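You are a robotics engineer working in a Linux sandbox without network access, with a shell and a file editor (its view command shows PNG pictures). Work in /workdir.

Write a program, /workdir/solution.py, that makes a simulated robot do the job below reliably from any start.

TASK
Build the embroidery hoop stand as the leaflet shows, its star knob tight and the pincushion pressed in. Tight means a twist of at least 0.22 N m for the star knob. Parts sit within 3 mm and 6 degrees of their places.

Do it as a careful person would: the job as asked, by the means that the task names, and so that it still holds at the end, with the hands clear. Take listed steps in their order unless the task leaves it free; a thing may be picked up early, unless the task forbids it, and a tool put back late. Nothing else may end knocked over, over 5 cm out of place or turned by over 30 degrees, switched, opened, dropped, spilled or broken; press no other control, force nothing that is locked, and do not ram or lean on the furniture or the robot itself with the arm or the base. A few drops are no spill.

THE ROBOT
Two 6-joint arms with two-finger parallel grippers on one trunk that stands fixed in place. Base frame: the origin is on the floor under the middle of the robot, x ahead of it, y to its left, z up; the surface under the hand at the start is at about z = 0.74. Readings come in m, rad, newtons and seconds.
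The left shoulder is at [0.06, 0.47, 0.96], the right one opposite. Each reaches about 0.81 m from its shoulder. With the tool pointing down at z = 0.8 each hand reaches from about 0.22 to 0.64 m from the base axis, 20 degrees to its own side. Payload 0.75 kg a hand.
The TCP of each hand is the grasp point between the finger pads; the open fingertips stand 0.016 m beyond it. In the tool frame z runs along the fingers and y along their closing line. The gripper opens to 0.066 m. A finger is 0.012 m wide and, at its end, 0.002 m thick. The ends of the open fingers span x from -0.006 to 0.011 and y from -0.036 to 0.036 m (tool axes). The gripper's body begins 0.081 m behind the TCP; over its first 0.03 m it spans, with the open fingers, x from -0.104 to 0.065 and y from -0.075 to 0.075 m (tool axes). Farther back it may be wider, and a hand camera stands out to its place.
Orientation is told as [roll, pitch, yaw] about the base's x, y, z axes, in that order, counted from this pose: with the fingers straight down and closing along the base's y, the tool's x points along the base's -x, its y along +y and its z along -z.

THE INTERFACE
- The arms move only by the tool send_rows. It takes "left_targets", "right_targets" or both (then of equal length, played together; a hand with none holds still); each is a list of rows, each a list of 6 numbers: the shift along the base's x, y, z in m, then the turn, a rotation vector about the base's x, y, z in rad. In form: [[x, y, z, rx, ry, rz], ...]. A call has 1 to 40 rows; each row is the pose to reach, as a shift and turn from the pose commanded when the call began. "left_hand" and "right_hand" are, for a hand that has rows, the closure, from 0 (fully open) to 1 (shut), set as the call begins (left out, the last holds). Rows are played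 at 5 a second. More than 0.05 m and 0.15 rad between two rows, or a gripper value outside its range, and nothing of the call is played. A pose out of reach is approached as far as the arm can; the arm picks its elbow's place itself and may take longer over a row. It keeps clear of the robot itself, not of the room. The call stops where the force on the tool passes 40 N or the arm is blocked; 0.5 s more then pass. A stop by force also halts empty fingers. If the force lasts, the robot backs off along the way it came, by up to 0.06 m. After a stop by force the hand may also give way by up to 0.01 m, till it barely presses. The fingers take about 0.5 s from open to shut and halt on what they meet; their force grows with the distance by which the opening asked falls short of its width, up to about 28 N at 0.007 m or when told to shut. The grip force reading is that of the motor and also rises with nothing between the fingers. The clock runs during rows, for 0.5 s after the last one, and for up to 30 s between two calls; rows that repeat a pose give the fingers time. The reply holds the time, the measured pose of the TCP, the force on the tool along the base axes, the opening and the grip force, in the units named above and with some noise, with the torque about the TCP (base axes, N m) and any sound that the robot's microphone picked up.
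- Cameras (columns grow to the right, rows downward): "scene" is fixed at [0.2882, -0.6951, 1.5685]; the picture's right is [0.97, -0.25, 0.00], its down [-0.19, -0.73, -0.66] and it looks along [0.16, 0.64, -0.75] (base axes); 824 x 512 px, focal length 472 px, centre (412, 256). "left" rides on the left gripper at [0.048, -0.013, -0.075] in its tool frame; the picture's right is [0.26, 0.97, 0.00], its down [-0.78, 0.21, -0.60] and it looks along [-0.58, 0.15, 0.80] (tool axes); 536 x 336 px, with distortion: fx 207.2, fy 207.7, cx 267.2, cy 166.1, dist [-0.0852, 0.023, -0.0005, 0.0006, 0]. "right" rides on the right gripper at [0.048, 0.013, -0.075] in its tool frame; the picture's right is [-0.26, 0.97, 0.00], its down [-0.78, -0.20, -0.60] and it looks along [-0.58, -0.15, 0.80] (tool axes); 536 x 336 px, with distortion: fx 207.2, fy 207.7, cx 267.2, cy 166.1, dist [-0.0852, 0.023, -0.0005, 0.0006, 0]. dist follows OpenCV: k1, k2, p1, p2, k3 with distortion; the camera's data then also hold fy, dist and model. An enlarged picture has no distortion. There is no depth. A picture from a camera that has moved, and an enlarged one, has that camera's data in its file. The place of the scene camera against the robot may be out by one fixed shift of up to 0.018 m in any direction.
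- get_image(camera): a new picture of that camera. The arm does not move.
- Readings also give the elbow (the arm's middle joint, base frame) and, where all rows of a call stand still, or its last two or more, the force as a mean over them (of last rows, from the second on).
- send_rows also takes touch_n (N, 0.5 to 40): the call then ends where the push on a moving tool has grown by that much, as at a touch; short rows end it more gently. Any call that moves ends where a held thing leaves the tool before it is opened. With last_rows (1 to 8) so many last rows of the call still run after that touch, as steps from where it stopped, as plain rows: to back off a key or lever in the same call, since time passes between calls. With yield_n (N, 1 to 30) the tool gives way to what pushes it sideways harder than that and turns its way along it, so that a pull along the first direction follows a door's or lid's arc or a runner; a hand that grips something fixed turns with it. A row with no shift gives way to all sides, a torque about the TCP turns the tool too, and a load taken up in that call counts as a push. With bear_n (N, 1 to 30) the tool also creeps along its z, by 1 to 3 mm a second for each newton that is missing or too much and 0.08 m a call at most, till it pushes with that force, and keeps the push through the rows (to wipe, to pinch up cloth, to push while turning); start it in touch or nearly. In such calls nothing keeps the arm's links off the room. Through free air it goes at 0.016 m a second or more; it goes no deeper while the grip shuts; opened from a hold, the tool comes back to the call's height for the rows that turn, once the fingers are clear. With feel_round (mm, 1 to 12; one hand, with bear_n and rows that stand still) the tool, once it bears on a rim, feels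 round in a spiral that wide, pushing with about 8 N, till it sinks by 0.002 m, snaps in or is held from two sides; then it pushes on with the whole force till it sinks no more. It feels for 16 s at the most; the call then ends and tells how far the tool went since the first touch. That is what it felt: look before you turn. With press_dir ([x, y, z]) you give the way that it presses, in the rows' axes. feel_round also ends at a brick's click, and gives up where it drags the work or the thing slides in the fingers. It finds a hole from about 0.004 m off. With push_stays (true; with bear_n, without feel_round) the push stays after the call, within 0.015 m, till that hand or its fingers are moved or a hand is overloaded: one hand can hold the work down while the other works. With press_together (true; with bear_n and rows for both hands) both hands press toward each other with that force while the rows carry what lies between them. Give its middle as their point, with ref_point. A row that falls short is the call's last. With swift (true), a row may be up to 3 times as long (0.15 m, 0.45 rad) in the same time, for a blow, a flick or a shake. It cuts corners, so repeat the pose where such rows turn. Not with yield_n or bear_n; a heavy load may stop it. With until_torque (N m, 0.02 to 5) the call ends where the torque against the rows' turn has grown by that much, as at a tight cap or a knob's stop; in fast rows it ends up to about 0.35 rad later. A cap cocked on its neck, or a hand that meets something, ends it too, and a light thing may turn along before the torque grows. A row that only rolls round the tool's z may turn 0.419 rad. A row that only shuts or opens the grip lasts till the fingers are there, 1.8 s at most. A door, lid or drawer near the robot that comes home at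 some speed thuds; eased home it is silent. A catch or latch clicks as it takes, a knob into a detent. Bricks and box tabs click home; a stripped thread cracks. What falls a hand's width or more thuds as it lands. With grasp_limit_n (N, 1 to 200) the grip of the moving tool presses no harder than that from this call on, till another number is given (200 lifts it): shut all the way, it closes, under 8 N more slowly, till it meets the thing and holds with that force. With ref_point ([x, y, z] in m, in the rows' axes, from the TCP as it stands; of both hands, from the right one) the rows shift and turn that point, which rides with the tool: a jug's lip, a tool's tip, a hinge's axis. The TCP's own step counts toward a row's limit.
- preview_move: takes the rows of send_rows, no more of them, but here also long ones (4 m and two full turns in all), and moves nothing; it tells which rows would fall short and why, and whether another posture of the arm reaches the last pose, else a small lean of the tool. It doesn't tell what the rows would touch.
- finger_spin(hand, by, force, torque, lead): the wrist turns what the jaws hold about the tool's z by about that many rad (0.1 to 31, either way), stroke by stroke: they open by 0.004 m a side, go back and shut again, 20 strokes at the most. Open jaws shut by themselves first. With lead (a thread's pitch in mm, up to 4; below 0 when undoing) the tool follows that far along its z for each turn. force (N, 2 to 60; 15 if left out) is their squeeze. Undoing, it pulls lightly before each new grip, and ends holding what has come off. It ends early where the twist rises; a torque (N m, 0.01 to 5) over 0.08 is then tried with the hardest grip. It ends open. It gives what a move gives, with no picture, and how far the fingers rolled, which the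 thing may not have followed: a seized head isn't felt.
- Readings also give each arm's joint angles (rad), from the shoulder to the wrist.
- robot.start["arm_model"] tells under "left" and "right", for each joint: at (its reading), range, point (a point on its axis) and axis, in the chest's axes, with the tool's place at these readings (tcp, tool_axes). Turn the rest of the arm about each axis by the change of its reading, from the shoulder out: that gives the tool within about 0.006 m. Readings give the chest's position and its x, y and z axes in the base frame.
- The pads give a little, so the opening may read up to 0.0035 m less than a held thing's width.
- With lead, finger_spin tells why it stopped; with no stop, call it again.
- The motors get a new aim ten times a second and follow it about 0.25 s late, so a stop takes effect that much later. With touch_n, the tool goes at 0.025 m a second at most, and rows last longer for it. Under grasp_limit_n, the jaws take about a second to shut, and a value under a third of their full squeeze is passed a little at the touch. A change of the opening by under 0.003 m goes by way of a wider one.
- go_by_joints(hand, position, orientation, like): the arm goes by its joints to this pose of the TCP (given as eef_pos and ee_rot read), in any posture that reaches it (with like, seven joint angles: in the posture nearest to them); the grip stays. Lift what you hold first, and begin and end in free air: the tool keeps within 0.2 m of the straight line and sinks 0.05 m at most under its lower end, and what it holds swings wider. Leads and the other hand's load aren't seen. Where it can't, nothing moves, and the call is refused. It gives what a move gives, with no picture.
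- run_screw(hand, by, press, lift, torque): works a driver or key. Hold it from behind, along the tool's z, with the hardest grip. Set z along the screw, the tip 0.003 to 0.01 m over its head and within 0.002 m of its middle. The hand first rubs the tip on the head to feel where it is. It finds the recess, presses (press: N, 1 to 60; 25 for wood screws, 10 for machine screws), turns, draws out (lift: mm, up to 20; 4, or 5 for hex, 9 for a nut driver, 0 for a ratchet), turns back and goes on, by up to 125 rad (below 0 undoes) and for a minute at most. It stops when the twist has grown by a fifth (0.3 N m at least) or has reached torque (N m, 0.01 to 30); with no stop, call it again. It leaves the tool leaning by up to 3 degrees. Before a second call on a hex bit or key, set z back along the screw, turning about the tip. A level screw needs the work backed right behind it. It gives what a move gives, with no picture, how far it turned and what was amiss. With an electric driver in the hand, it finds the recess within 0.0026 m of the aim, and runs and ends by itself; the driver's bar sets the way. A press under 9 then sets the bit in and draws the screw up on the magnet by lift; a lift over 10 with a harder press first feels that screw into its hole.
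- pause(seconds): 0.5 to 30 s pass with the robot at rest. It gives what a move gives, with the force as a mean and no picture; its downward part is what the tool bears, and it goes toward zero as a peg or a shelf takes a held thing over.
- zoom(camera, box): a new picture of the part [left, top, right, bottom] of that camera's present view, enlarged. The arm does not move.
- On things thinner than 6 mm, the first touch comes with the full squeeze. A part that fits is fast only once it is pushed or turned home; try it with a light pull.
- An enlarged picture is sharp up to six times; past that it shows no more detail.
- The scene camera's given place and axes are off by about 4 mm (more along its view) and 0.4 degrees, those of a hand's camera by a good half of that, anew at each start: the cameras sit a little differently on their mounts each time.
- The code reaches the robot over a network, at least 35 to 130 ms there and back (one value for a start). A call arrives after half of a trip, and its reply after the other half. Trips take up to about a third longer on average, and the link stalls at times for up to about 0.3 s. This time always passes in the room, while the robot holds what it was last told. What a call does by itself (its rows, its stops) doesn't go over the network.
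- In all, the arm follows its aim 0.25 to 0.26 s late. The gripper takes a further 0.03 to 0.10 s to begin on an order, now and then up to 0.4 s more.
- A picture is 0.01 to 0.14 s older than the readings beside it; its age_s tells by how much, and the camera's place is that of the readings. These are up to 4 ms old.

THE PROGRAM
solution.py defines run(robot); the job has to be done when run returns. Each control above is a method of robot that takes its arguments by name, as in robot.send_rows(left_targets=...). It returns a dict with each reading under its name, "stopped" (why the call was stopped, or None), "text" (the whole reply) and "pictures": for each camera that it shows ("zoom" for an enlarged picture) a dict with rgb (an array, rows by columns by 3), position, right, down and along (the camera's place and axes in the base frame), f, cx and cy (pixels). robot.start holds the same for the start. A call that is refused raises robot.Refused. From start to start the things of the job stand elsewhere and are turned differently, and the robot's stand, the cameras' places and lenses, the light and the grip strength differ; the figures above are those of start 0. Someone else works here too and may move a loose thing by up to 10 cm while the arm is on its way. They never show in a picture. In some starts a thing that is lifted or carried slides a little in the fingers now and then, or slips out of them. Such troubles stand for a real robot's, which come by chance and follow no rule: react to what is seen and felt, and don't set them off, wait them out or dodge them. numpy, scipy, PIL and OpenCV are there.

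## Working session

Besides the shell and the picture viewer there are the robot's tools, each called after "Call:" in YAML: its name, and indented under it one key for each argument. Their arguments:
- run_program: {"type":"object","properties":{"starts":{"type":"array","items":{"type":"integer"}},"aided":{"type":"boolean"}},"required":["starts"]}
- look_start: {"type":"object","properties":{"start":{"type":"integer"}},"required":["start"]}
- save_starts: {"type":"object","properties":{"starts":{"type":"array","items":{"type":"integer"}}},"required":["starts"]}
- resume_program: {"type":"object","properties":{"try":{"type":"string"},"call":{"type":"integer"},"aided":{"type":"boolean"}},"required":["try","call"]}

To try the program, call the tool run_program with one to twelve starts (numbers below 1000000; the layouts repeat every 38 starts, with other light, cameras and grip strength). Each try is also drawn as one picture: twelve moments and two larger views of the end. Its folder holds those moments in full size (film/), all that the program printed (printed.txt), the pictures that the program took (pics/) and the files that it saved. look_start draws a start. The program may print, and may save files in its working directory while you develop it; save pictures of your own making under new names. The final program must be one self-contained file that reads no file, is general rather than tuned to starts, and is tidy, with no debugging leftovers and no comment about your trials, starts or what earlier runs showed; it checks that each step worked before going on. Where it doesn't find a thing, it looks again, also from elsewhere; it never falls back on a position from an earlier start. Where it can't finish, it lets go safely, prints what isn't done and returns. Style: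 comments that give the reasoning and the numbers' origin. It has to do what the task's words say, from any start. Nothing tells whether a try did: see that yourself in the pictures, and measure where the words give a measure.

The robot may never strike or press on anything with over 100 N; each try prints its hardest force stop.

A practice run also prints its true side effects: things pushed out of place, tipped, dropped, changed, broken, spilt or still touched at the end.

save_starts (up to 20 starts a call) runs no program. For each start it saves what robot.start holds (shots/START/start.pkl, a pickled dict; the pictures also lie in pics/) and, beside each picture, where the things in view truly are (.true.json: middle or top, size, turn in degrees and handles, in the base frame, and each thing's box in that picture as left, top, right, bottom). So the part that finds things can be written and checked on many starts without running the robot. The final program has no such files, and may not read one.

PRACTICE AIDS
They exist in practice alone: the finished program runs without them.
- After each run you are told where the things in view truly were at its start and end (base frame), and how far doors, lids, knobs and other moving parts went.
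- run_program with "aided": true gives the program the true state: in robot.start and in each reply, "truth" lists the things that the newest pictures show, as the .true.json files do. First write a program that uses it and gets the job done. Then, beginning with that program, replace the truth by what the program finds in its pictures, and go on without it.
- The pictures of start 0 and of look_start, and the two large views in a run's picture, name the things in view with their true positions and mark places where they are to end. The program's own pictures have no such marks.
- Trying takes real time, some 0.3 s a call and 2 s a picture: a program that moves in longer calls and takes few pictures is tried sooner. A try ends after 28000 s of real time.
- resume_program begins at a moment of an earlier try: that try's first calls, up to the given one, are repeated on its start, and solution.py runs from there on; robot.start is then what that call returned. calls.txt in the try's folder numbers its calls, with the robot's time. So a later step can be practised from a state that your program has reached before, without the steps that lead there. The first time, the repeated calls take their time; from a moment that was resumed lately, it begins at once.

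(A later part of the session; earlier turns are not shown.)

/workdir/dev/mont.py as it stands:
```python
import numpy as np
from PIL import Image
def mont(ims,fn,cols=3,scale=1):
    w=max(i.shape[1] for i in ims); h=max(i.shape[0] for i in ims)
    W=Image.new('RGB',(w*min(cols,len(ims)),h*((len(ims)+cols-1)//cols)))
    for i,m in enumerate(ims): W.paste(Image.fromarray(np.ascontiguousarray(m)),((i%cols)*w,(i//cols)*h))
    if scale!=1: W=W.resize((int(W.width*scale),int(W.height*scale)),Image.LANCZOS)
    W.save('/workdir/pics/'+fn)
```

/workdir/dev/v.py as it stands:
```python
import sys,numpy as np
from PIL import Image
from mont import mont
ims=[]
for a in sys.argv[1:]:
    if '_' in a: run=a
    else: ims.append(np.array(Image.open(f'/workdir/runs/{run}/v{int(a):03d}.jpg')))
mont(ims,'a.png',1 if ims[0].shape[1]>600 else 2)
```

```bash
cd /workdir && cat src/h_find.py
```

```text
# ---------------------------------------------------------------- finding things

AREA = grid(np.linspace(0.22, 0.76, 12), np.linspace(-0.6, 0.6, 25), [TABLE_Z + 0.02])  # what the hands can reach
# The kit, the easiest to find first.
KIT = ["board", "board", "base", "outer hoop", "inner hoop", "pincushion", "spool", "dark arm", "knob", "column",
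       "leg", "leg", "leg", "leg", "pale arm", "washer"]
# Views of the work area for each hand: x, y towards its own side, bearing towards the
# middle, tilt, distance. They work every joint, so that the arm's errors can be told apart.
SURVEY = [(0.39, 0.27, -25, -30, 0.32), (0.49, 0.06, -85, -15, 0.28), (0.36, 0.12, -15, 15, 0.30),
          (0.32, 0.17, 10, 10, 0.31), (0.31, 0.21, 45, 15, 0.34), (0.52, 0.04, 40, 20, 0.33),
          (0.45, 0.42, 100, 0, 0.31), (0.48, 0.48, 100, 5, 0.30)]
# A guess's merit: chance agreement stays under the first, a thing in plain view gets over the second.
DOUBTFUL, SURE = 0.42, 0.64


class Finder(Cell):
    """Finds the kit on the table, and finds things again that have moved."""

    def __init__(self, robot):
        super().__init__(robot)
        self.casts, self.brink, self.holes = {}, None, []

    def tiles(self):
        """The work area in enlarged pictures from the fixed camera, at about 1.6 pixels a millimetre."""
        lens = self.robot.start["pictures"]["scene"]
        whole = View(lens, self.scene)
        uv, depth = whole.project(AREA)
        uv = uv[whole.holds(uv)]
        span = whole.size / np.clip(1600 * np.median(depth) / lens["f"], 1, 6)
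        low, high = np.maximum(uv.min(0) - 8, 0), np.minimum(uv.max(0) + 8, whole.size) - span
        counts = np.ceil(np.maximum(high - low, 0) / (0.95 * span)).astype(int) + 1
        views = []
        for corner in grid(*map(np.linspace, low, high, counts)).clip(0, whole.size - span):
            if ((uv > corner) & (uv < corner + span)).all(1).any():
                box = [int(v) for v in (*corner, *(corner + span))]
                views.append(View(self.robot.zoom(camera="scene", box=box)["pictures"]["zoom"], self.scene))
        return views

    def sighting(self, hand, T):
        self.travel(hand, T, **hand.jaws(OPEN))
        return self.snap(hand.camera), hand.q

    def survey(self, hand):
        side = np.sign(hand.shoulder[1])
        return [self.sighting(hand, hand.viewing(np.array([x, side * y, TABLE_Z]), -side * bearing * DEG, tilt * DEG, far))
                for x, y, bearing, tilt, far in SURVEY]

    def seat_camera(self, hand, views):
        """Find how the hand's camera sits on its mount, from the fingertips in its pictures."""
        search(views[:3], hand.tips, hand.camera, spread(2.5, 0.2), hand.pieces, (2, 1, 0.5))
        fit = Fit(views, hand.tips, {hand.camera: spread(2.5, 0.1)}, hand.pieces, (1.5, 0.8, 0.5), {hand.camera: hand.told_mount})
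        #D log('mount', twist_between(hand.told_mount, hand.camera.local) / spread(1, 1), np.array(fit.support(*hand.tips)))

    def orient(self, hand, view, q, least=0.45, surprise=6.0):
        """Find where a kept picture was taken from by the known things in it, and learn the arm's errors from that."""
        marks, stance, doubt = self.standing(), view.camera.parent, hand.uncertainty(q)
        stance.local = expected = hand.truly(q, hand.errors)
        search([view], marks, stance, doubt, marks, (12, 6, 6, 3, 3, 1.5))
        fit = Fit([view], marks, {stance: 3 * doubt}, marks)
        share, found = fit.support(*marks)
        #D log('   orient', hand.name, '%.2f %d' % (share, found), twist_between(expected, stance.T) / spread(1, 1), doubt / spread(1, 1))
        good = share > least and found > 25 and (np.abs(twist_between(expected, stance.T)) < surprise * doubt).all()
        if good:
            hand.learn(q, stance.T, fit.covariance(stance))
        return good

    def calibrate(self, hand):
        """Survey the table with one hand. Gives the views that agree on the arm's errors."""
        sightings = self.survey(hand)
        self.retire(hand)
        self.seat_camera(hand, [view for view, _ in sightings])
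        for view, q in sightings:
            hand.stand_at(q)
            self.keep(view)

        def agreeing(first):
            """Clear matches are taken first; what they teach narrows the search in the other pictures."""
            hand.errors, hand.doubt, views = np.zeros(22), np.eye(22), []
            for least in (0.65, 0.45):
                views += [view for view, q in sightings[first:] + sightings[:first]
                          if view not in views and self.orient(hand, view, q, least, 3.2)]
            return views

        counts = {}
        for first in (0, 3, 6, 1, 4):  # one false match early on misleads the rest: then begin elsewhere
            views = agreeing(first)
            counts[first] = len(views)
            if len(views) >= len(sightings) - 1:
                break
        else:
            views = agreeing(max(counts, key=counts.get))
        #D log('calibrated', hand.name, counts)
        hand.note(hand.reply)
        return views

    def freedom(self, body, shift=3):
        """The spread of a loose thing's pose: one that lies flat can only slide."""
        yaw = shift * MM / body.shape.radius / DEG
        return lying(shift, yaw) if tilt_of(body.T) < 0.5 * DEG else spread(shift, yaw)

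    def settle(self, body):
        """Lay a thing that is within 2.5 mm of lying flat exactly on what is under it."""
        x, y, z = body.T[:3, 3]
        heights = (0, *SLABS.values(), SLABS["board"] - TENONS.get(body.name, 0))
        floor = min((TABLE_Z + height * MM for height in heights), key=lambda floor: abs(floor - z))
        if body.name in SLABS or max(abs(z - floor), tilt_of(body.T) * body.shape.radius) < 2.5 * MM:
            body.local = upright((x, y, TABLE_Z if body.name in SLABS else floor), yaw_of(body.T))

    def examine(self, body, views, evidence, sigma=None):
        """Fit a guess to the eight best views. Gives its merit, from its edges and its paint."""
        worth = [view.holds(view.project(body.points)[0]).mean() * view.f / length(view.eye - body.centre)
                 for view in views]
        views = [views[i] for i in np.argsort(worth)[-8:] if worth[i] > 0]
        doubt = spread(2.5, 2.5 * MM / body.shape.radius / DEG) if sigma is None else sigma
        search(views, [body], body, self.freedom(body) if sigma is None else sigma, self.things, (4, 2.5, 1.5, 0.8))
        if body.name in ("inner hoop", "outer hoop", "knob"):
            Fit(views, [body], {body: doubt}, self.things, (2.5, 1.5))
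            evidence.spin(body)
        share, found = Fit(views, [body], {body: doubt}, self.things, (2.5, 1.5, 1, 0.6)).support(body)
        paint = evidence.painted(body.shape, body.T[:3, :3], body.T[:3, 3])[0]
        #D log('      guess', body.name, '%.3f %.2f %d paint %.2f' % (getattr(body, 'merit', 0), share, found, paint), body.centre / MM, 'tilt %.0f' % (tilt_of(body.T) / DEG))
        return share * found / (found + 10) * min(paint / 0.2, 1) + 0.2 * paint

    def recognise(self, name, views, evidence, sigma=None):
        """The named thing at the best of the evidence's guesses, if the pictures bear it out."""
        guesses = evidence.guesses(name, 6 if name in (*SLABS, "knob") else 3)
        if name not in SLABS:  # the cells tell a small thing's place better than its lean
            at = guesses[0].centre * [1, 1, 0]
            at[2] = evidence.floor[evidence.index(at) // evidence.size[2]]
            guesses.append(Body(name, SHAPES[name], pose(swing(guesses[0].T[:3, 2], EZ) @ guesses[0].T[:3, :3], at)))
        if STEEPEST.get(name) == 180:  # and which way up it is least of all
            flip = pose(turn(EX * np.pi), 2 * SHAPES[name].sketch[2][:32].mean(0) * EZ)
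            guesses += [Body(name, body.shape, body.T @ flip) for body in guesses[:2]]
        homes = [board.T @ pose(at=np.array([k * x, k * y, SLABS["board"] - TENONS[name]]) * MM)
                 for board in self.all("board") for k in (1, -1) for x, y in HOMES.get(name, ())]
        guesses += [Body(name, SHAPES[name], T) for T in homes
                    if evidence.painted(SHAPES[name], T[:3, :3], T[:3, 3])[0] > 0.15
                    and all(length(T[:3, 3] - body.T[:3, 3]) > 10 * MM for body in self.things)]
        for body in guesses:
            body.merit = self.examine(body, views, evidence, sigma)
        best = max(guesses, key=lambda body: body.merit)
        return best if best.merit > DOUBTFUL else None

    def adjust(self, views, reaches=(2.5, 1.2, 0.6)):
        """Fit all loose things and all cameras to each other."""
        things = self.standing()
        free = {view.camera.parent or view.camera: spread(3, 0.4) for view in views}
        free |= {body: self.freedom(body) for body in things if body.parent is None}
        return Fit(views, things, free, things, reaches)

    def find_slabs(self, tiles):
        """The boards and the base, whose known sizes also tell the fixed camera's true height."""
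        evidence = Evidence(tiles, self.casts, AREA.min(0)[:2], AREA.max(0)[:2], cell=5 * MM)
        for name in KIT[:3]:
            body = self.recognise(name, tiles, evidence, spread(10, 0.5, 2))
            if body:
                self.things.append(body)
                sight = body.centre - self.scene.T[:3, 3]
                evidence.explain(Body(name, body.shape, shifted(body.T, sight * (TABLE_Z - body.T[2, 3]) / sight[2])))
        if not self.things:
            raise Lost("the kit is not in the fixed camera's view")
        self.scene.local = shifted(self.scene.T, EZ * np.median([TABLE_Z - body.T[2, 3] for body in self.things]))
        for body in self.things:
            self.settle(body)
        self.adjust(tiles, (6, 3, 1.5, 0.8))

    def gather(self, views, low, high, cell=3 * MM):
        """The evidence of the views for anything that is not yet known."""
        evidence = Evidence(views, self.casts, low[:2], high[:2], cell)
        for body in self.standing():
            evidence.explain(body)
        return evidence

    def find_parts(self, views):
        evidence = self.gather(views, AREA.min(0), AREA.max(0))
        self.brink = evidence.brink()
        for name in self.missing():
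            body = self.recognise(name, views, evidence)
            if body:
                self.settle(body)
                self.things.append(body)
                evidence.explain(body)

    def missing(self):
        return [name for i, name in enumerate(KIT) if KIT[:i].count(name) >= len(self.all(name))]

    def fence(self):
        """Keep the hands off the leaflet's easel, which leans back by 36 degrees just beyond the boards."""
        foot = max(body.points[:, 0].max() for body in self.things if body.name in SLABS) / MM + 25
        corners = [(foot + x, y, z) for x, z in ((0, 0), (195, 270), (400, 0)) for y in (-600, 600)]
        self.no_go = [Body("easel", Shape(50).hull(corners, "black").done(), pose(at=TABLE_Z * EZ))]

    def mark_leg_board(self):
        """The board in which the legs stand also has two pegs, on the same side."""
        feet = np.array([leg.T[:3, 3] for leg in self.all("leg")])
        homes = np.c_[HOMES["leg"], [SLABS["board"] - TENONS["leg"]] * 4] * MM

        def misfit(board, yaw):
            return np.median(length(carry(board.T @ upright(0, yaw), homes)[:, None] - feet).min(1))

        board, yaw = min(itertools.product(self.all("board"), (0, np.pi)), key=lambda guess: misfit(*guess))
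        board.local = board.T @ upright(0, yaw)
        self.things += [Body("peg", SHAPES["peg"], pose(at=np.r_[at, 0] * MM), board) for at in PEGS]
        self.holes = [(board, home / MM) for home in homes]

    def take_stock(self):
        for hand in self.hands:
            self.unblock_scene(hand, AREA)
        views = [self.keep(view) for view in self.tiles()]
        self.find_slabs(views)
        self.fence()
        for hand in self.hands:
            views += self.calibrate(hand)
        self.adjust(views)
        self.find_parts(views)
        self.adjust(views)
        #D report(self, views)
        for body in list(self.things):
            self.settle(body)
            if body.merit < SURE or tilt_of(body.T) > 15 * DEG:
                self.find_again(body)
        for name in self.missing():
            self.things.append(self.locate(name))
        self.fence()
        self.mark_leg_board()

    def look_round(self, centre, radius):
        """Views of a part of the table from several sides, by the empty hands and the fixed camera."""
        points = centre + grid([-radius, 0, radius], [-radius, 0, radius], [0])
        views, ways = [], [unit(self.scene.T[:3, 3] - centre)]
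        for hand in sorted(self.hands, key=lambda hand: -length(hand.shoulder - centre)):
            tools = np.array([hand.viewing(centre, bearing * DEG, tilt * DEG, np.clip(2 * radius, 0.25, 0.33))
                              for bearing in range(0, 360, 20) for tilt in (-20, 0, 15, 30)])
            cost = hand.strain(tools) + np.where(self.clearance(tools, gripper_skin(66), self.standing()) > 15 * MM, 0, np.inf)
            sides = unit((tools @ hand.camera.local)[:, :3, 3] - centre)
            nearer = length(hand.shoulder - centre) <= length(self.other(hand).shoulder - centre)
            for _ in range(5 - len(ways) if nearer or self.other(hand).held else 1):
                if hand.held is None and cost.min() < np.inf:
                    best = np.argmin(0.1 * cost + (sides @ np.array(ways).T).max(1))
                    ways.append(sides[best])
                    cost[sides @ sides[best] > 0.98] = np.inf
                    wide, q = self.sighting(hand, tools[best])
                    if self.orient(hand, self.keep(wide), q):
                        views.append(self.keep(self.snap(hand.camera, points)))
                        views[-1].camera = wide.camera
            self.unblock_scene(hand, points)
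        return views + [self.keep(self.snap(self.scene, points))]

    def look_for(self, name, place, radius):
        centre = np.r_[place[:2], TABLE_Z + 0.02]
        views = self.look_round(centre, radius)
        body = self.recognise(name, views, self.gather(views, centre - radius, centre + radius, min(radius / 25, 3 * MM)))
        #D log('  look_for', name, centre, radius, len(views), body and (body.centre / MM, body.merit, tilt_of(body.T) / DEG)); show(Fit(views, [body] * bool(body), {}, self.things, (0.6,)), views, '')
        return body

    def locate(self, name, near=None):
        """Look for a thing where it was, then round about, then all over the table."""
        close = SHAPES[name].radius + 30 * MM
        looks = [(place, 0.2) for place in grid([0.36, 0.6], [-0.13, -0.42, 0.15, 0.42])]
        if near is not None:
            looks = [(near, close), (near, close + 0.12)] + sorted(looks, key=lambda look: length(look[0] - near[:2]))
        for place, radius in looks:
            body = self.look_for(name, place, radius)
            if body and (radius > close or length(body.centre[:2] - place[:2]) > 25 * MM):
                body = self.look_for(name, body.centre, close)
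            if body and body.merit > (DOUBTFUL + SURE) / 2:
                self.settle(body)
                return body
        raise Lost(f"the {name} is nowhere to be seen")

    def find_again(self, body):
        family = [other for other in self.things if body in other.chain()]
        self.things = [other for other in self.things if other not in family]
        body.attach(None)
        body.local = self.locate(body.name, body.centre).T
        self.things += family
```

```bash
cd /workdir && sed -n '/^class Fit/,$p' src/d_vision.py; python dev/v.py 019_start15 32 33
```

```text
class Fit:
    """Moves the free bodies until the seen bodies' edges lie on those in the pictures.

    free maps each body that may move (a part, a hand, a camera) to the spread of
    its pose, in its parent's axes; reaches are the search widths (mm), coarse to
    fine. Afterwards support() tells how well each body was borne out.
    """

    def __init__(self, views, seen, free, blockers=(), reaches=(5, 2.5, 1.2, 0.6), priors=None):
        self.free = free
        self.priors = {body: body.local for body in free} | (priors or {})
        self.slot = {body: list(range(6 * i, 6 * i + 6)) for i, body in enumerate(free)}
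        for i, reach in enumerate(reaches):
            if i == 0 or i == len(reaches) - 2:
                traces = [Trace(view, body, blockers) for view in views for body in seen]
                self.traces = [trace for trace in traces if len(trace.edges) > 3]
            for trace in self.traces:
                trace.look(reach * MM)
            for tightness in (0.7, 0.45, 0.3) if free else ():
                self._step(tightness)

    def _step(self, tightness):
        stiffness = 1 / np.concatenate(list(self.free.values())) ** 2
        self.information = np.diag(stiffness)
        drive = stiffness * np.concatenate([twist_between(b.local, self.priors[b]) for b in self.free])
        for trace in self.traces:
            P, gap, credit = trace.match(tightness)
            pull = trace.pull(P)
            columns, J = [], [np.zeros((len(P), 0))]
            seen, seeing = trace.body.chain(), trace.view.camera.chain()
            for body in self.free:
                sign = (body in seen) - (body in seeing)
                if sign:
                    axes = sign * (body.parent.T[:3, :3] if body.parent else np.eye(3))
                    columns += self.slot[body]
                    J += [pull @ axes, np.cross(P - body.T[:3, 3], pull) @ axes]
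            J = np.hstack(J)
            # An edge is good to 0.4 px and a model to 0.1 mm, and neighbours err alike,
            # so about six points count as one measurement.
            variance = 6 * (0.4 ** 2 + (0.1 * MM * trace.scale) ** 2 + (0.15 * trace.reach * tightness) ** 2)
            weight = trace.share * credit / variance
            self.information[np.ix_(columns, columns)] += J.T @ (J * weight[:, None])
            drive[columns] += J.T @ (gap * weight)
        step = np.linalg.solve(self.information, drive)
        for body in self.free:
            body.local = nudged(body.local, step[self.slot[body]])

    def support(self, *bodies, view=None):
        """(share of the bodies' visible edges that was found, how many points that is)."""
        found = total = 0.0
        for trace in self.traces:
            if trace.body in bodies and view in (None, trace.view):
                found += trace.share @ trace.match(0.6)[2]
                total += trace.share.sum()
        return found / max(total, 1.0), found

    def covariance(self, body):
        return np.linalg.inv(self.information)[np.ix_(self.slot[body], self.slot[body])]


def search(views, seen, body, sigma, blockers=(), blurs=(3, 3, 1.5, 1.5, 0.8)):
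    """Move one body to where the seen edges agree best with the pictures.

    Fit only finds the nearest agreement; this tries poses all over the spread
    sigma and breeds the best of them, looking ever more sharply (blurs, mm).
    """
    axes = body.parent.T[:3, :3] if body.parent else np.eye(3)
    groups = []
    for view, other in itertools.product(views, seen):
        sign = (body in other.chain()) - (body in view.camera.chain())
        trace = Trace(view, other, blockers) if sign else None
        if trace and len(trace.edges) > 3:
            every = len(trace.edges) // 120 + 1
            P = carry(other.T, trace.edges[::every, :3])
            motions = [np.broadcast_to(a, P.shape) for a in axes.T] + [np.cross(a, P - body.T[:3, 3]) for a in axes.T]
            uv = trace.uv[::every]
            J = np.array([(view.project(P + sign * 1e-5 * m)[0] - uv).ravel() * 1e5 for m in motions])
            groups.append((view, uv, J, trace.normal[::every], trace.share[::every] * every, np.median(trace.scale)))
    if not groups:
        return
    total = sum(group[4].sum() for group in groups)
    rng = np.random.default_rng(0)
    tries = rng.normal(size=(2500, 6)) * rng.uniform(0, 1.3, (2500, 1))
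    for blur in blurs:
        merit = sum(view.agreement(uv + (tries * sigma @ J).reshape(len(tries), -1, 2), normal, blur * MM * scale)
                    @ share for view, uv, J, normal, share, scale in groups) / total
        best = tries[np.argsort(0.003 * (tries ** 2).sum(1) - merit)[:40]]
        a, b, c = rng.integers(len(best), size=(3, 800))
        size = rng.uniform(0, 0.6, (800, 1))
        tries = np.vstack([best, best[a] + size * (best[b] - best[c] + 0.15 * blur * rng.normal(size=(800, 6)))])
    body.local = nudged(body.local, best[0] * sigma)
```

View /workdir/pics/a.png

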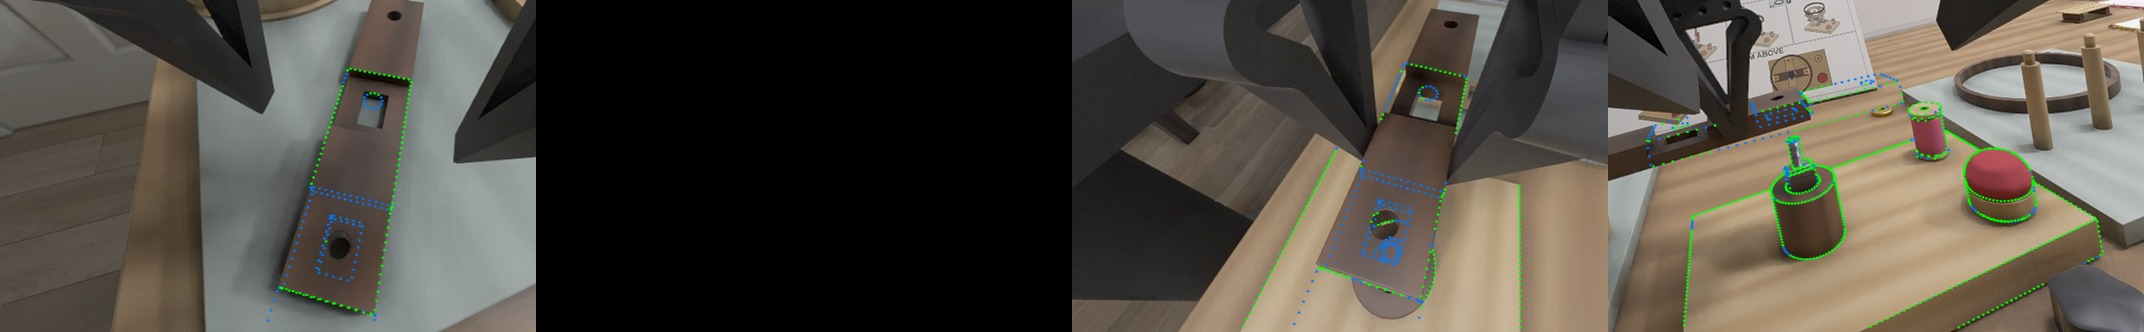

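```bash
cd /workdir && cat dev/l.py | head -20; python dev/l.py 019_start15 | sed -n '/== carry dark/,/== carry pale/p' | cut -c1-230 | head -60
```

```text
import sys,re
def f(m):
    v=float(m.group(0)); s=('%.1f'%v).replace('-0.0','0').rstrip('0').rstrip('.') if abs(v)>=.05 else '0'
    return s.replace('0.','.',1) if abs(v)<1 and s.lstrip('-').startswith('0.') else s
pat=sys.argv[2] if len(sys.argv)>2 else None
for l in open(f'/workdir/runs/{sys.argv[1]}/log.txt'):
    if (re.search(pat,l) if pat else not re.search(r'guess |orient |^mount|glance |spot |approach lean|at grip|gripped|hover|^ +[~^]|^  File|^    (self|c\.|raise)',l)):
        l=re.sub(r' from \[.*?\] to \[.*?\]| drift \[[^]]*\] \[[^]]*\]$|np.float64|array|right joints allow.*|left joints allow.*','',l.rstrip())
        if not pat: l=re.sub(r'((?:lower [-\d.]+|at grip|of [\d.]+) \[ *\S+ +\S+ +\S+)[^]]*\]',r'\1]',l); l=re.sub(r' t [\d.]+$','',l)
        print(re.sub(r'\[ ','[',re.sub(r' \]',']',re.sub(' +',' ',re.sub(r'-?\d+\.\d*(e[-+]\d+)?',f,l)))).replace(',','')[:260])
== carry dark arm cost .4 left tilt 0 gates call 208 20:25:14
v33 watch WIDE off [-1.8 4.1 42.5 2.8 2.9 -.4] sup [.3 .4 .6 .7]
v34 watch off [2.5 1.6 33 1 -.3 .8] sup [.3 .3 .6 .8]
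 peck 31 [-2 -.6 27.8] F [.1 -1.3 0] w 30.7
v35 watch off [-1.1 -.7 31.6 -2.7 .6 -.5] sup [.3 .3 .6 .7]
 peck 31 [.4 -1.1 32] F [2.9 -3 2.9] w 30.7
 wriggle [.1 -3.9 31.6] F [7.3 -7.7 4] w 30.7
v36 watch off [1.6 -3.9 31.7 -1.4 .1 .5] sup [.3 .3 .5 .8]
 peck 31 [-.8 -1.2 31.9] F [-2.2 2.4 1.1] w 30.7
 wriggle [1.5 -3 31.9] F [1.7 -1.7 .7] w 30.7
v37 watch off [2.7 -1.1 30.9 -1.5 4.4 .5] sup [.3 .3 .6 .7]
 peck 31 [.6 -.3 31] F [-4.4 4.5 -.5] w 30.7
 wriggle [-2.3 .2 25.7] F [-3.7 3.3 -1.7] w 30.7
v38 watch off [-1.8 .3 29.6 -3.4 -7 -4.3] sup [.3 .4 .6 .7]
 peck 31 [.5 -1 34.1] F [-8.1 8.6 1] w 30.7
 wriggle [-.4 1.6 28.1] F [-.8 .6 .6] w 30.7
v39 watch off [1.5 1.9 29.8 -.2 4 1] sup [.2 .2 .5 .7]
TROUBLE the dark arm is not seen where it should be
== carry dark arm cost 3.4 left tilt 0 call 252 20:27:43
 down [1.9 -.9 3.2] F [.3 -.7 4.9] w 30.7
== carry dark arm cost .4 left tilt 0 gates call 256 20:28:03
TROUBLE the dark arm is not where it was
 look_for dark arm [.5 .3 .8] .1 5 (([570.2 279.3 762.8]) (.8) (.4))
 look_for dark arm [.6 .3 .8] .1 5 (([570.2  279.1 762.7]) (.8) (.4))
v42== carry dark arm cost .5 left tilt 10 gates call 292 20:29:38
v44 watch WIDE off [-.9 -2.8 43.5 .7 .8 -.3] sup [.7 .8 .8 .7]
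v45 watch off [-.8 1.4 32.8 .6 .2 -.1] sup [.7 .8 .8 .7]
 peck 31 [.5 1.9 28.9] F [-1.2 2.1 .3] w 31.1
 wriggle [-1.3 -.6 27.2] F [-.5 .2 -1.7] w 31.1
v46 watch off [-2.8 .3 26.9 .8 .6 -.1] sup [.7 .8 .8 .7]
 sink 18 [-1.6 1.4 19.2] F [-1.4 1.5 -.2] w 31.1
 peck 13 [.7 -.5 12.3] F [4.7 -5.8 1.5] w 31.1
 wriggle [-1.3 2.5 7.2] F [-3.5 3.9 -1.8] w 31.1
v47 watch off [-.6 .6 6.4 1 .2 -.4] sup [.7 .8 .8 .7]
 sink 0 [.9 -.6 3] F [1 .6 .4] w 31.1
 sink wriggle [.4 .1 1.2] F [.9 -.8 -.9] w 31.1
v48 watch off [-.1 0 .2 -.1 .6 -.6] sup [.7 .8 .7 .7]
slide [0 0 0 0 0 0] cost 3.9 reach [.6 .6] []
== carry pale arm cost .7 left tilt 10 gates call 325 20:31:33
```

```bash
cd /workdir && for s in 4 18 19 2 15 10; do python dev/l.py 019_start$s 'glance' | sed 's/drift.*moved//' | sed 's/v[0-9]* glance //' | awk '{printf "%s %s %s; ", $1,$2,($2~/^\[/?"":$3)}'; echo; done; for s in 4 18 19 2 15 10; do python dev/l.py 019_start$s 'WIDE|gripped' | sed 's/v[0-9]* watch WIDE off//; s/ t [0-9.]*$//; s/\(of [0-9.]*\) .*/\1/' | tr '\n' ' ' | sed 's/gripped/\n/g'; done | cut -c1-100; sed -n 1,60p src/g_evidence.py
```

```text
base [.8 ; base [.8 ; spool [.8 ; pincushion [.8 ; column [.7 ; dark arm [.8; pale arm [.8; washer [.8 ; knob [.8 ; knob [.8 ; knob [.8 ; knob [.8 ; knob [.7 ; 
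base [.8 ; base [.8 ; spool [.7 ; base [.8 ; base [.8 ; spool [.6 ; pincushion [.8 ; pincushion [.8 ; base [.7 ; base [.7 ; pincushion [.3 ; pincushion [.8 ; pincushion [.8 ; pincushion [.1 ; 
base [.8 ; base [.8 ; spool [.7 ; pincushion [.8 ; pincushion [.8 ; pincushion [.7 ; pincushion [.8 ; 
knob [.8 ; column [.8 ; base [.8 ; base [.8 ; spool [.7 ; pincushion [.8 ; column [.7 ; dark arm [.7; pale arm [.8; washer [.8 ; knob [.8 ; knob [.7 ; knob [.7 ; knob [.5 ; 
pale arm [.8; base [.8 ; base [.8 ; spool [.7 ; pincushion [.8 ; pincushion [.7 ; column [.8 ; dark arm [.5; dark arm [.3; dark arm [.8; pale arm [.8; washer [.8 ; knob [.7 ; knob [.5 ; 
pincushion [.8 ; pincushion [.7 ; base [.8 ; base [.7 ; 
 
 11.6 of 12  
 24.8 of 25.5  [.5 -1.2 80.5 -.1 .5 0] sup [.7 .8 .7 .8]  
 38.5 of 39.5  [-3.1 3.9 91.9 -.8 0 0] sup [.7 .8 .8 .8]  
 40.8 of 41.6  [-5.4 1.1 83 -.3 .9 0] sup [.8 .8 .8 .8]  
 30.9 of 32  [-3.6 -2.4 45.7 -2.3 .2 .3] sup [.8 .8 .8 .7]  
 30.9 of 32  [2.1 -3.9 45.7 -.7 .6 -.6] sup [.8 .8 .7 .8]  
 25.7 of 27.2  [-3 3.8 29.5 1.2 1.4 0] sup [.8 .8 .8 .7]  
 37.1 of 37  [-1 -.5 20.1 -.8 .7 0] sup [.5 .7 .8 .8]  
 36.3 of 37  [-1.5 -1.3 20.8 -.8 -1.3 0] sup [.5 .7 .8 .8]  
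 37 of 37  [.1 .2 7.1 -1.6 .5 0] sup [.6 .7 .8 .8]  
 36.5 of 37  [0 -.3 7 -1.6 -.1 0] sup [.7 .7 .8 .8]  
 17.6 of 18  
 25.7 of 25.5  
 11.6 of 12  
 24.8 of 25.5  [5.6 -6 79.8 .3 .1 0] sup [.6 .6 .8 .8]  
 38.5 of 39.5  [5.2 3.6 89.5 .8 -2.8 0] sup [.6 .7 .8 .8]  
 39.2 of 39.5  [-2.6 7.7 86.5 2.3 -4 0] sup [.3 .8 .7 .8]  
 17.9 of 18  
 38.7 of 39.5  [-.1 -1 89.5 -1.5 -.8 0] sup [.7 .8 .7 .8]  
 38.9 of 39.5  
 11.7 of 12  
 25.9 of 25.5  [1.7 -.4 76.7 .8 -.1 0] sup [.6 .6 .8 .8]  
 38.9 of 39.5  [1.9 4.5 89.6 1.1 .5 0] sup [.6 .8 .8 .7]  
 38.9 of 39.5  [-2.3 -1.1 87.9 -2.7 -2 0] sup [.6 .8 .8 .8]  
 39.1 of 39.5  [-9.8 -7.9 89.1 -.3 4.3 0] sup [.6 .7 .8 .7]  
 39.1 of 39.5  
 36.6 of 37  
 39.5 of 41.6  
 11.9 of 12  
 25.7 of 25.5  [.5 1.3 77.5 .7 0 0] sup [.6 .8 .6 .8]  
 38.8 of 39.5  [1.6 5.9 88.4 0 -1.2 0] sup [.7 .7 .7 .8]  
 40.9 of 41.6  [.6 -5 81.5 -.5 0 0] sup [.8 .7 .8 .7]  
 31.1 of 32  [-.8 -4.1 46.7 .7 -.3 0] sup [.7 .7 .8 .8]  
 31.2 of 32  [-.8 -3.7 43 .6 -.2 .3] sup [.7 .8 .7 .7]  
 26.5 of 27.2  [1.2 1.9 30 1.6 .6 0] sup [.7 .8 .7 .7]  
 36.3 of 37  
 36.3 of 37  [.7 2.6 22.7 -1.4 -1 0] sup [.6 .6 .7 .7]  
 36.6 of 37  [-5.2 .3 8.8 -.1 -.4 0] sup [.5 .7 .7 .4]  
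 36.4 of 37  
 30.7 of 32  
 17.7 of 18  
 25.4 of 25.5  [2 -6.7 79.8 .8 1 0] sup [.4 .7 .5 .8]  
 38.1 of 39.5  [4.8 1.9 88.2 -1.3 -2.2 0] sup [.6 .8 .7 .8]  
 38.3 of 39.5  [.3 -1.8 88.9 -.3 -1.7 0] sup [.6 .8 .7 .8]  
 39.5 of 41.6  [-3.5 -1.4 78.2 .4 .4 0] sup [.3 .8 .2 .8]  
 30.7 of 32  [-1.8 4.1 42.5 2.8 2.9 -.4] sup [.3 .4 .6 .7]  
 31.1 of 32  [-.9 -2.8 43.5 .7 .8 -.3] sup [.7 .8 .8 .7]  
 31.2 of 32  [.3 -5.2 40.7 .6 -.1 -1.4] sup [.7 .7 .7 .7]  
 25.2 of 27.2  [-4.7 2.2 29.1 .8 1.4 0] sup [.8 .8 .7 .8]  
 36.9 of 37  [.7 .3 22.6 1 -.4 0] sup [.6 .5 .7 .8]  
 35.6 of 37  [4.4 -.2 6 -.6 -2.3 0] sup [.6 .6 .6 .5]  
 38.9 of 39.5  [2.9 -1.6 86 .2 -.2 0] sup [.7 .6 .8 .8]  
 38.8 of 39.5  [-14.6 -10.3 85.7 -.5 .1 0] sup [.7 .6 .8 .8]  
 17.8 of 18 
# ---------------------------------------------------------------- searching the table

# Mean and spread of each paint in View's channels, with a green board as white and the
# brighter parts of the picture as brightness 0.
PAINTS = {
    "wood": ((-0.1, 0.25, 0.20), (0.35, 0.04, 0.05)), "green": ((0.05, 0, 0), (0.3, 0.04, 0.04)),
    "dark": ((-0.7, 0.26, 0.05), (0.35, 0.09, 0.07)), "black": ((-0.7, 0.03, -0.07), (0.35, 0.06, 0.05)),
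    "red": ((-0.45, 1.1, -0.09), (0.5, 0.2, 0.07)), "rose": ((-0.4, 0.85, -0.23), (0.5, 0.2, 0.08)),
    "brass": ((-0.1, 0.28, 0.5), (0.6, 0.09, 0.12)),
}
TABLE_HUE = np.array([0.31, 0.2])
# How far from upright a thing can come to rest (degrees); the others look alike upside down.
STEEPEST = {"board": 0, "base": 0, "inner hoop": 25, "outer hoop": 25, "knob": 180, "pincushion": 180}


def paint_maps(views, casts):
    """For each view, how like each paint its pixels are, at half size.

    Exposure differs from picture to picture and the colour cast from camera to
    camera; both are read off the work area, which is mostly bare table.
    casts keeps each camera's first one, as closer views may show no table.
    """
    colours = []
    for view in views:
        uv = view.project(AREA)[0]
        uv = uv[view.holds(uv)].astype(int)
        colours.append(np.vstack([view.image[uv[:, 1], uv[:, 0]], view.image[50::100, 50::200].reshape(-1, 3)]))
    for view, own in zip(views, colours):
        hues = np.vstack([c for v, c in zip(views, colours) if v.camera.name == view.camera.name])[:, 1:]
        cast = np.median(hues[np.argsort(length(hues - TABLE_HUE - 0.03))[:len(hues) // 3]], 0) - TABLE_HUE
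        cast = casts.setdefault(view.camera.name, cast)
        image = cv2.pyrDown(view.image) - np.r_[np.percentile(own[:, 0], 70), cast].astype(np.float32)
        yield [np.exp(-0.5 * (((image - mean) / width) ** 2).sum(2)) for mean, width in np.float32(list(PAINTS.values()))]


class Evidence:
    """What the views show between two corners of the table, gathered in cells above it.

    A cell holds the edge that the views see through it, as a quadratic form of
    its direction, and the paints. Only where a thing really is do the views
    agree, and any pose of a shape can be rated by looking up a few cells.
    """

    def __init__(self, views, casts, low, high, cell=3 * MM):
        self.low, self.cell = np.r_[low, TABLE_Z], cell
        axes = [np.arange(a, b, cell) for a, b in zip(self.low, np.r_[high, TABLE_Z + 0.062])]
        self.size = np.array([len(axis) for axis in axes])
        self.columns = grid(axes[0], axes[1], [TABLE_Z])
        self.floor = np.full(len(self.columns), TABLE_Z)
        sums = np.zeros((len(self.columns), self.size[2], 7 + len(PAINTS)), np.float32)
        i, j = np.triu_indices(3)
        for view, paints in zip(views, paint_maps(views, casts)):
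            uv, depth = view.project(self.columns + 20 * MM * EZ)
            seen = np.flatnonzero((np.abs(uv / view.size - 0.5) < 0.55).all(1) & (view.f / depth > 330))
            for live in np.array_split(seen, len(seen) // 20000 + 1) if len(seen) else ():
                level = int(np.clip(np.log2(0.6 * cell * view.f / np.median(depth[live])) + 0.5, 0, 5))
                at = view.project(self.columns[live, None] + (axes[2] - TABLE_Z)[:, None] * EZ)[0]
                R, slant = view.camera.T[:3, :3], (uv[live] - view.c) / view.f
                a, b = ((R[:, k] - slant[:, k:k + 1] * R[:, 2]).astype(np.float32) for k in (0, 1))
                norm = np.where(i == j, -2, -4).astype(np.float32) / (a * a + b * b).sum(1, keepdims=True)
```

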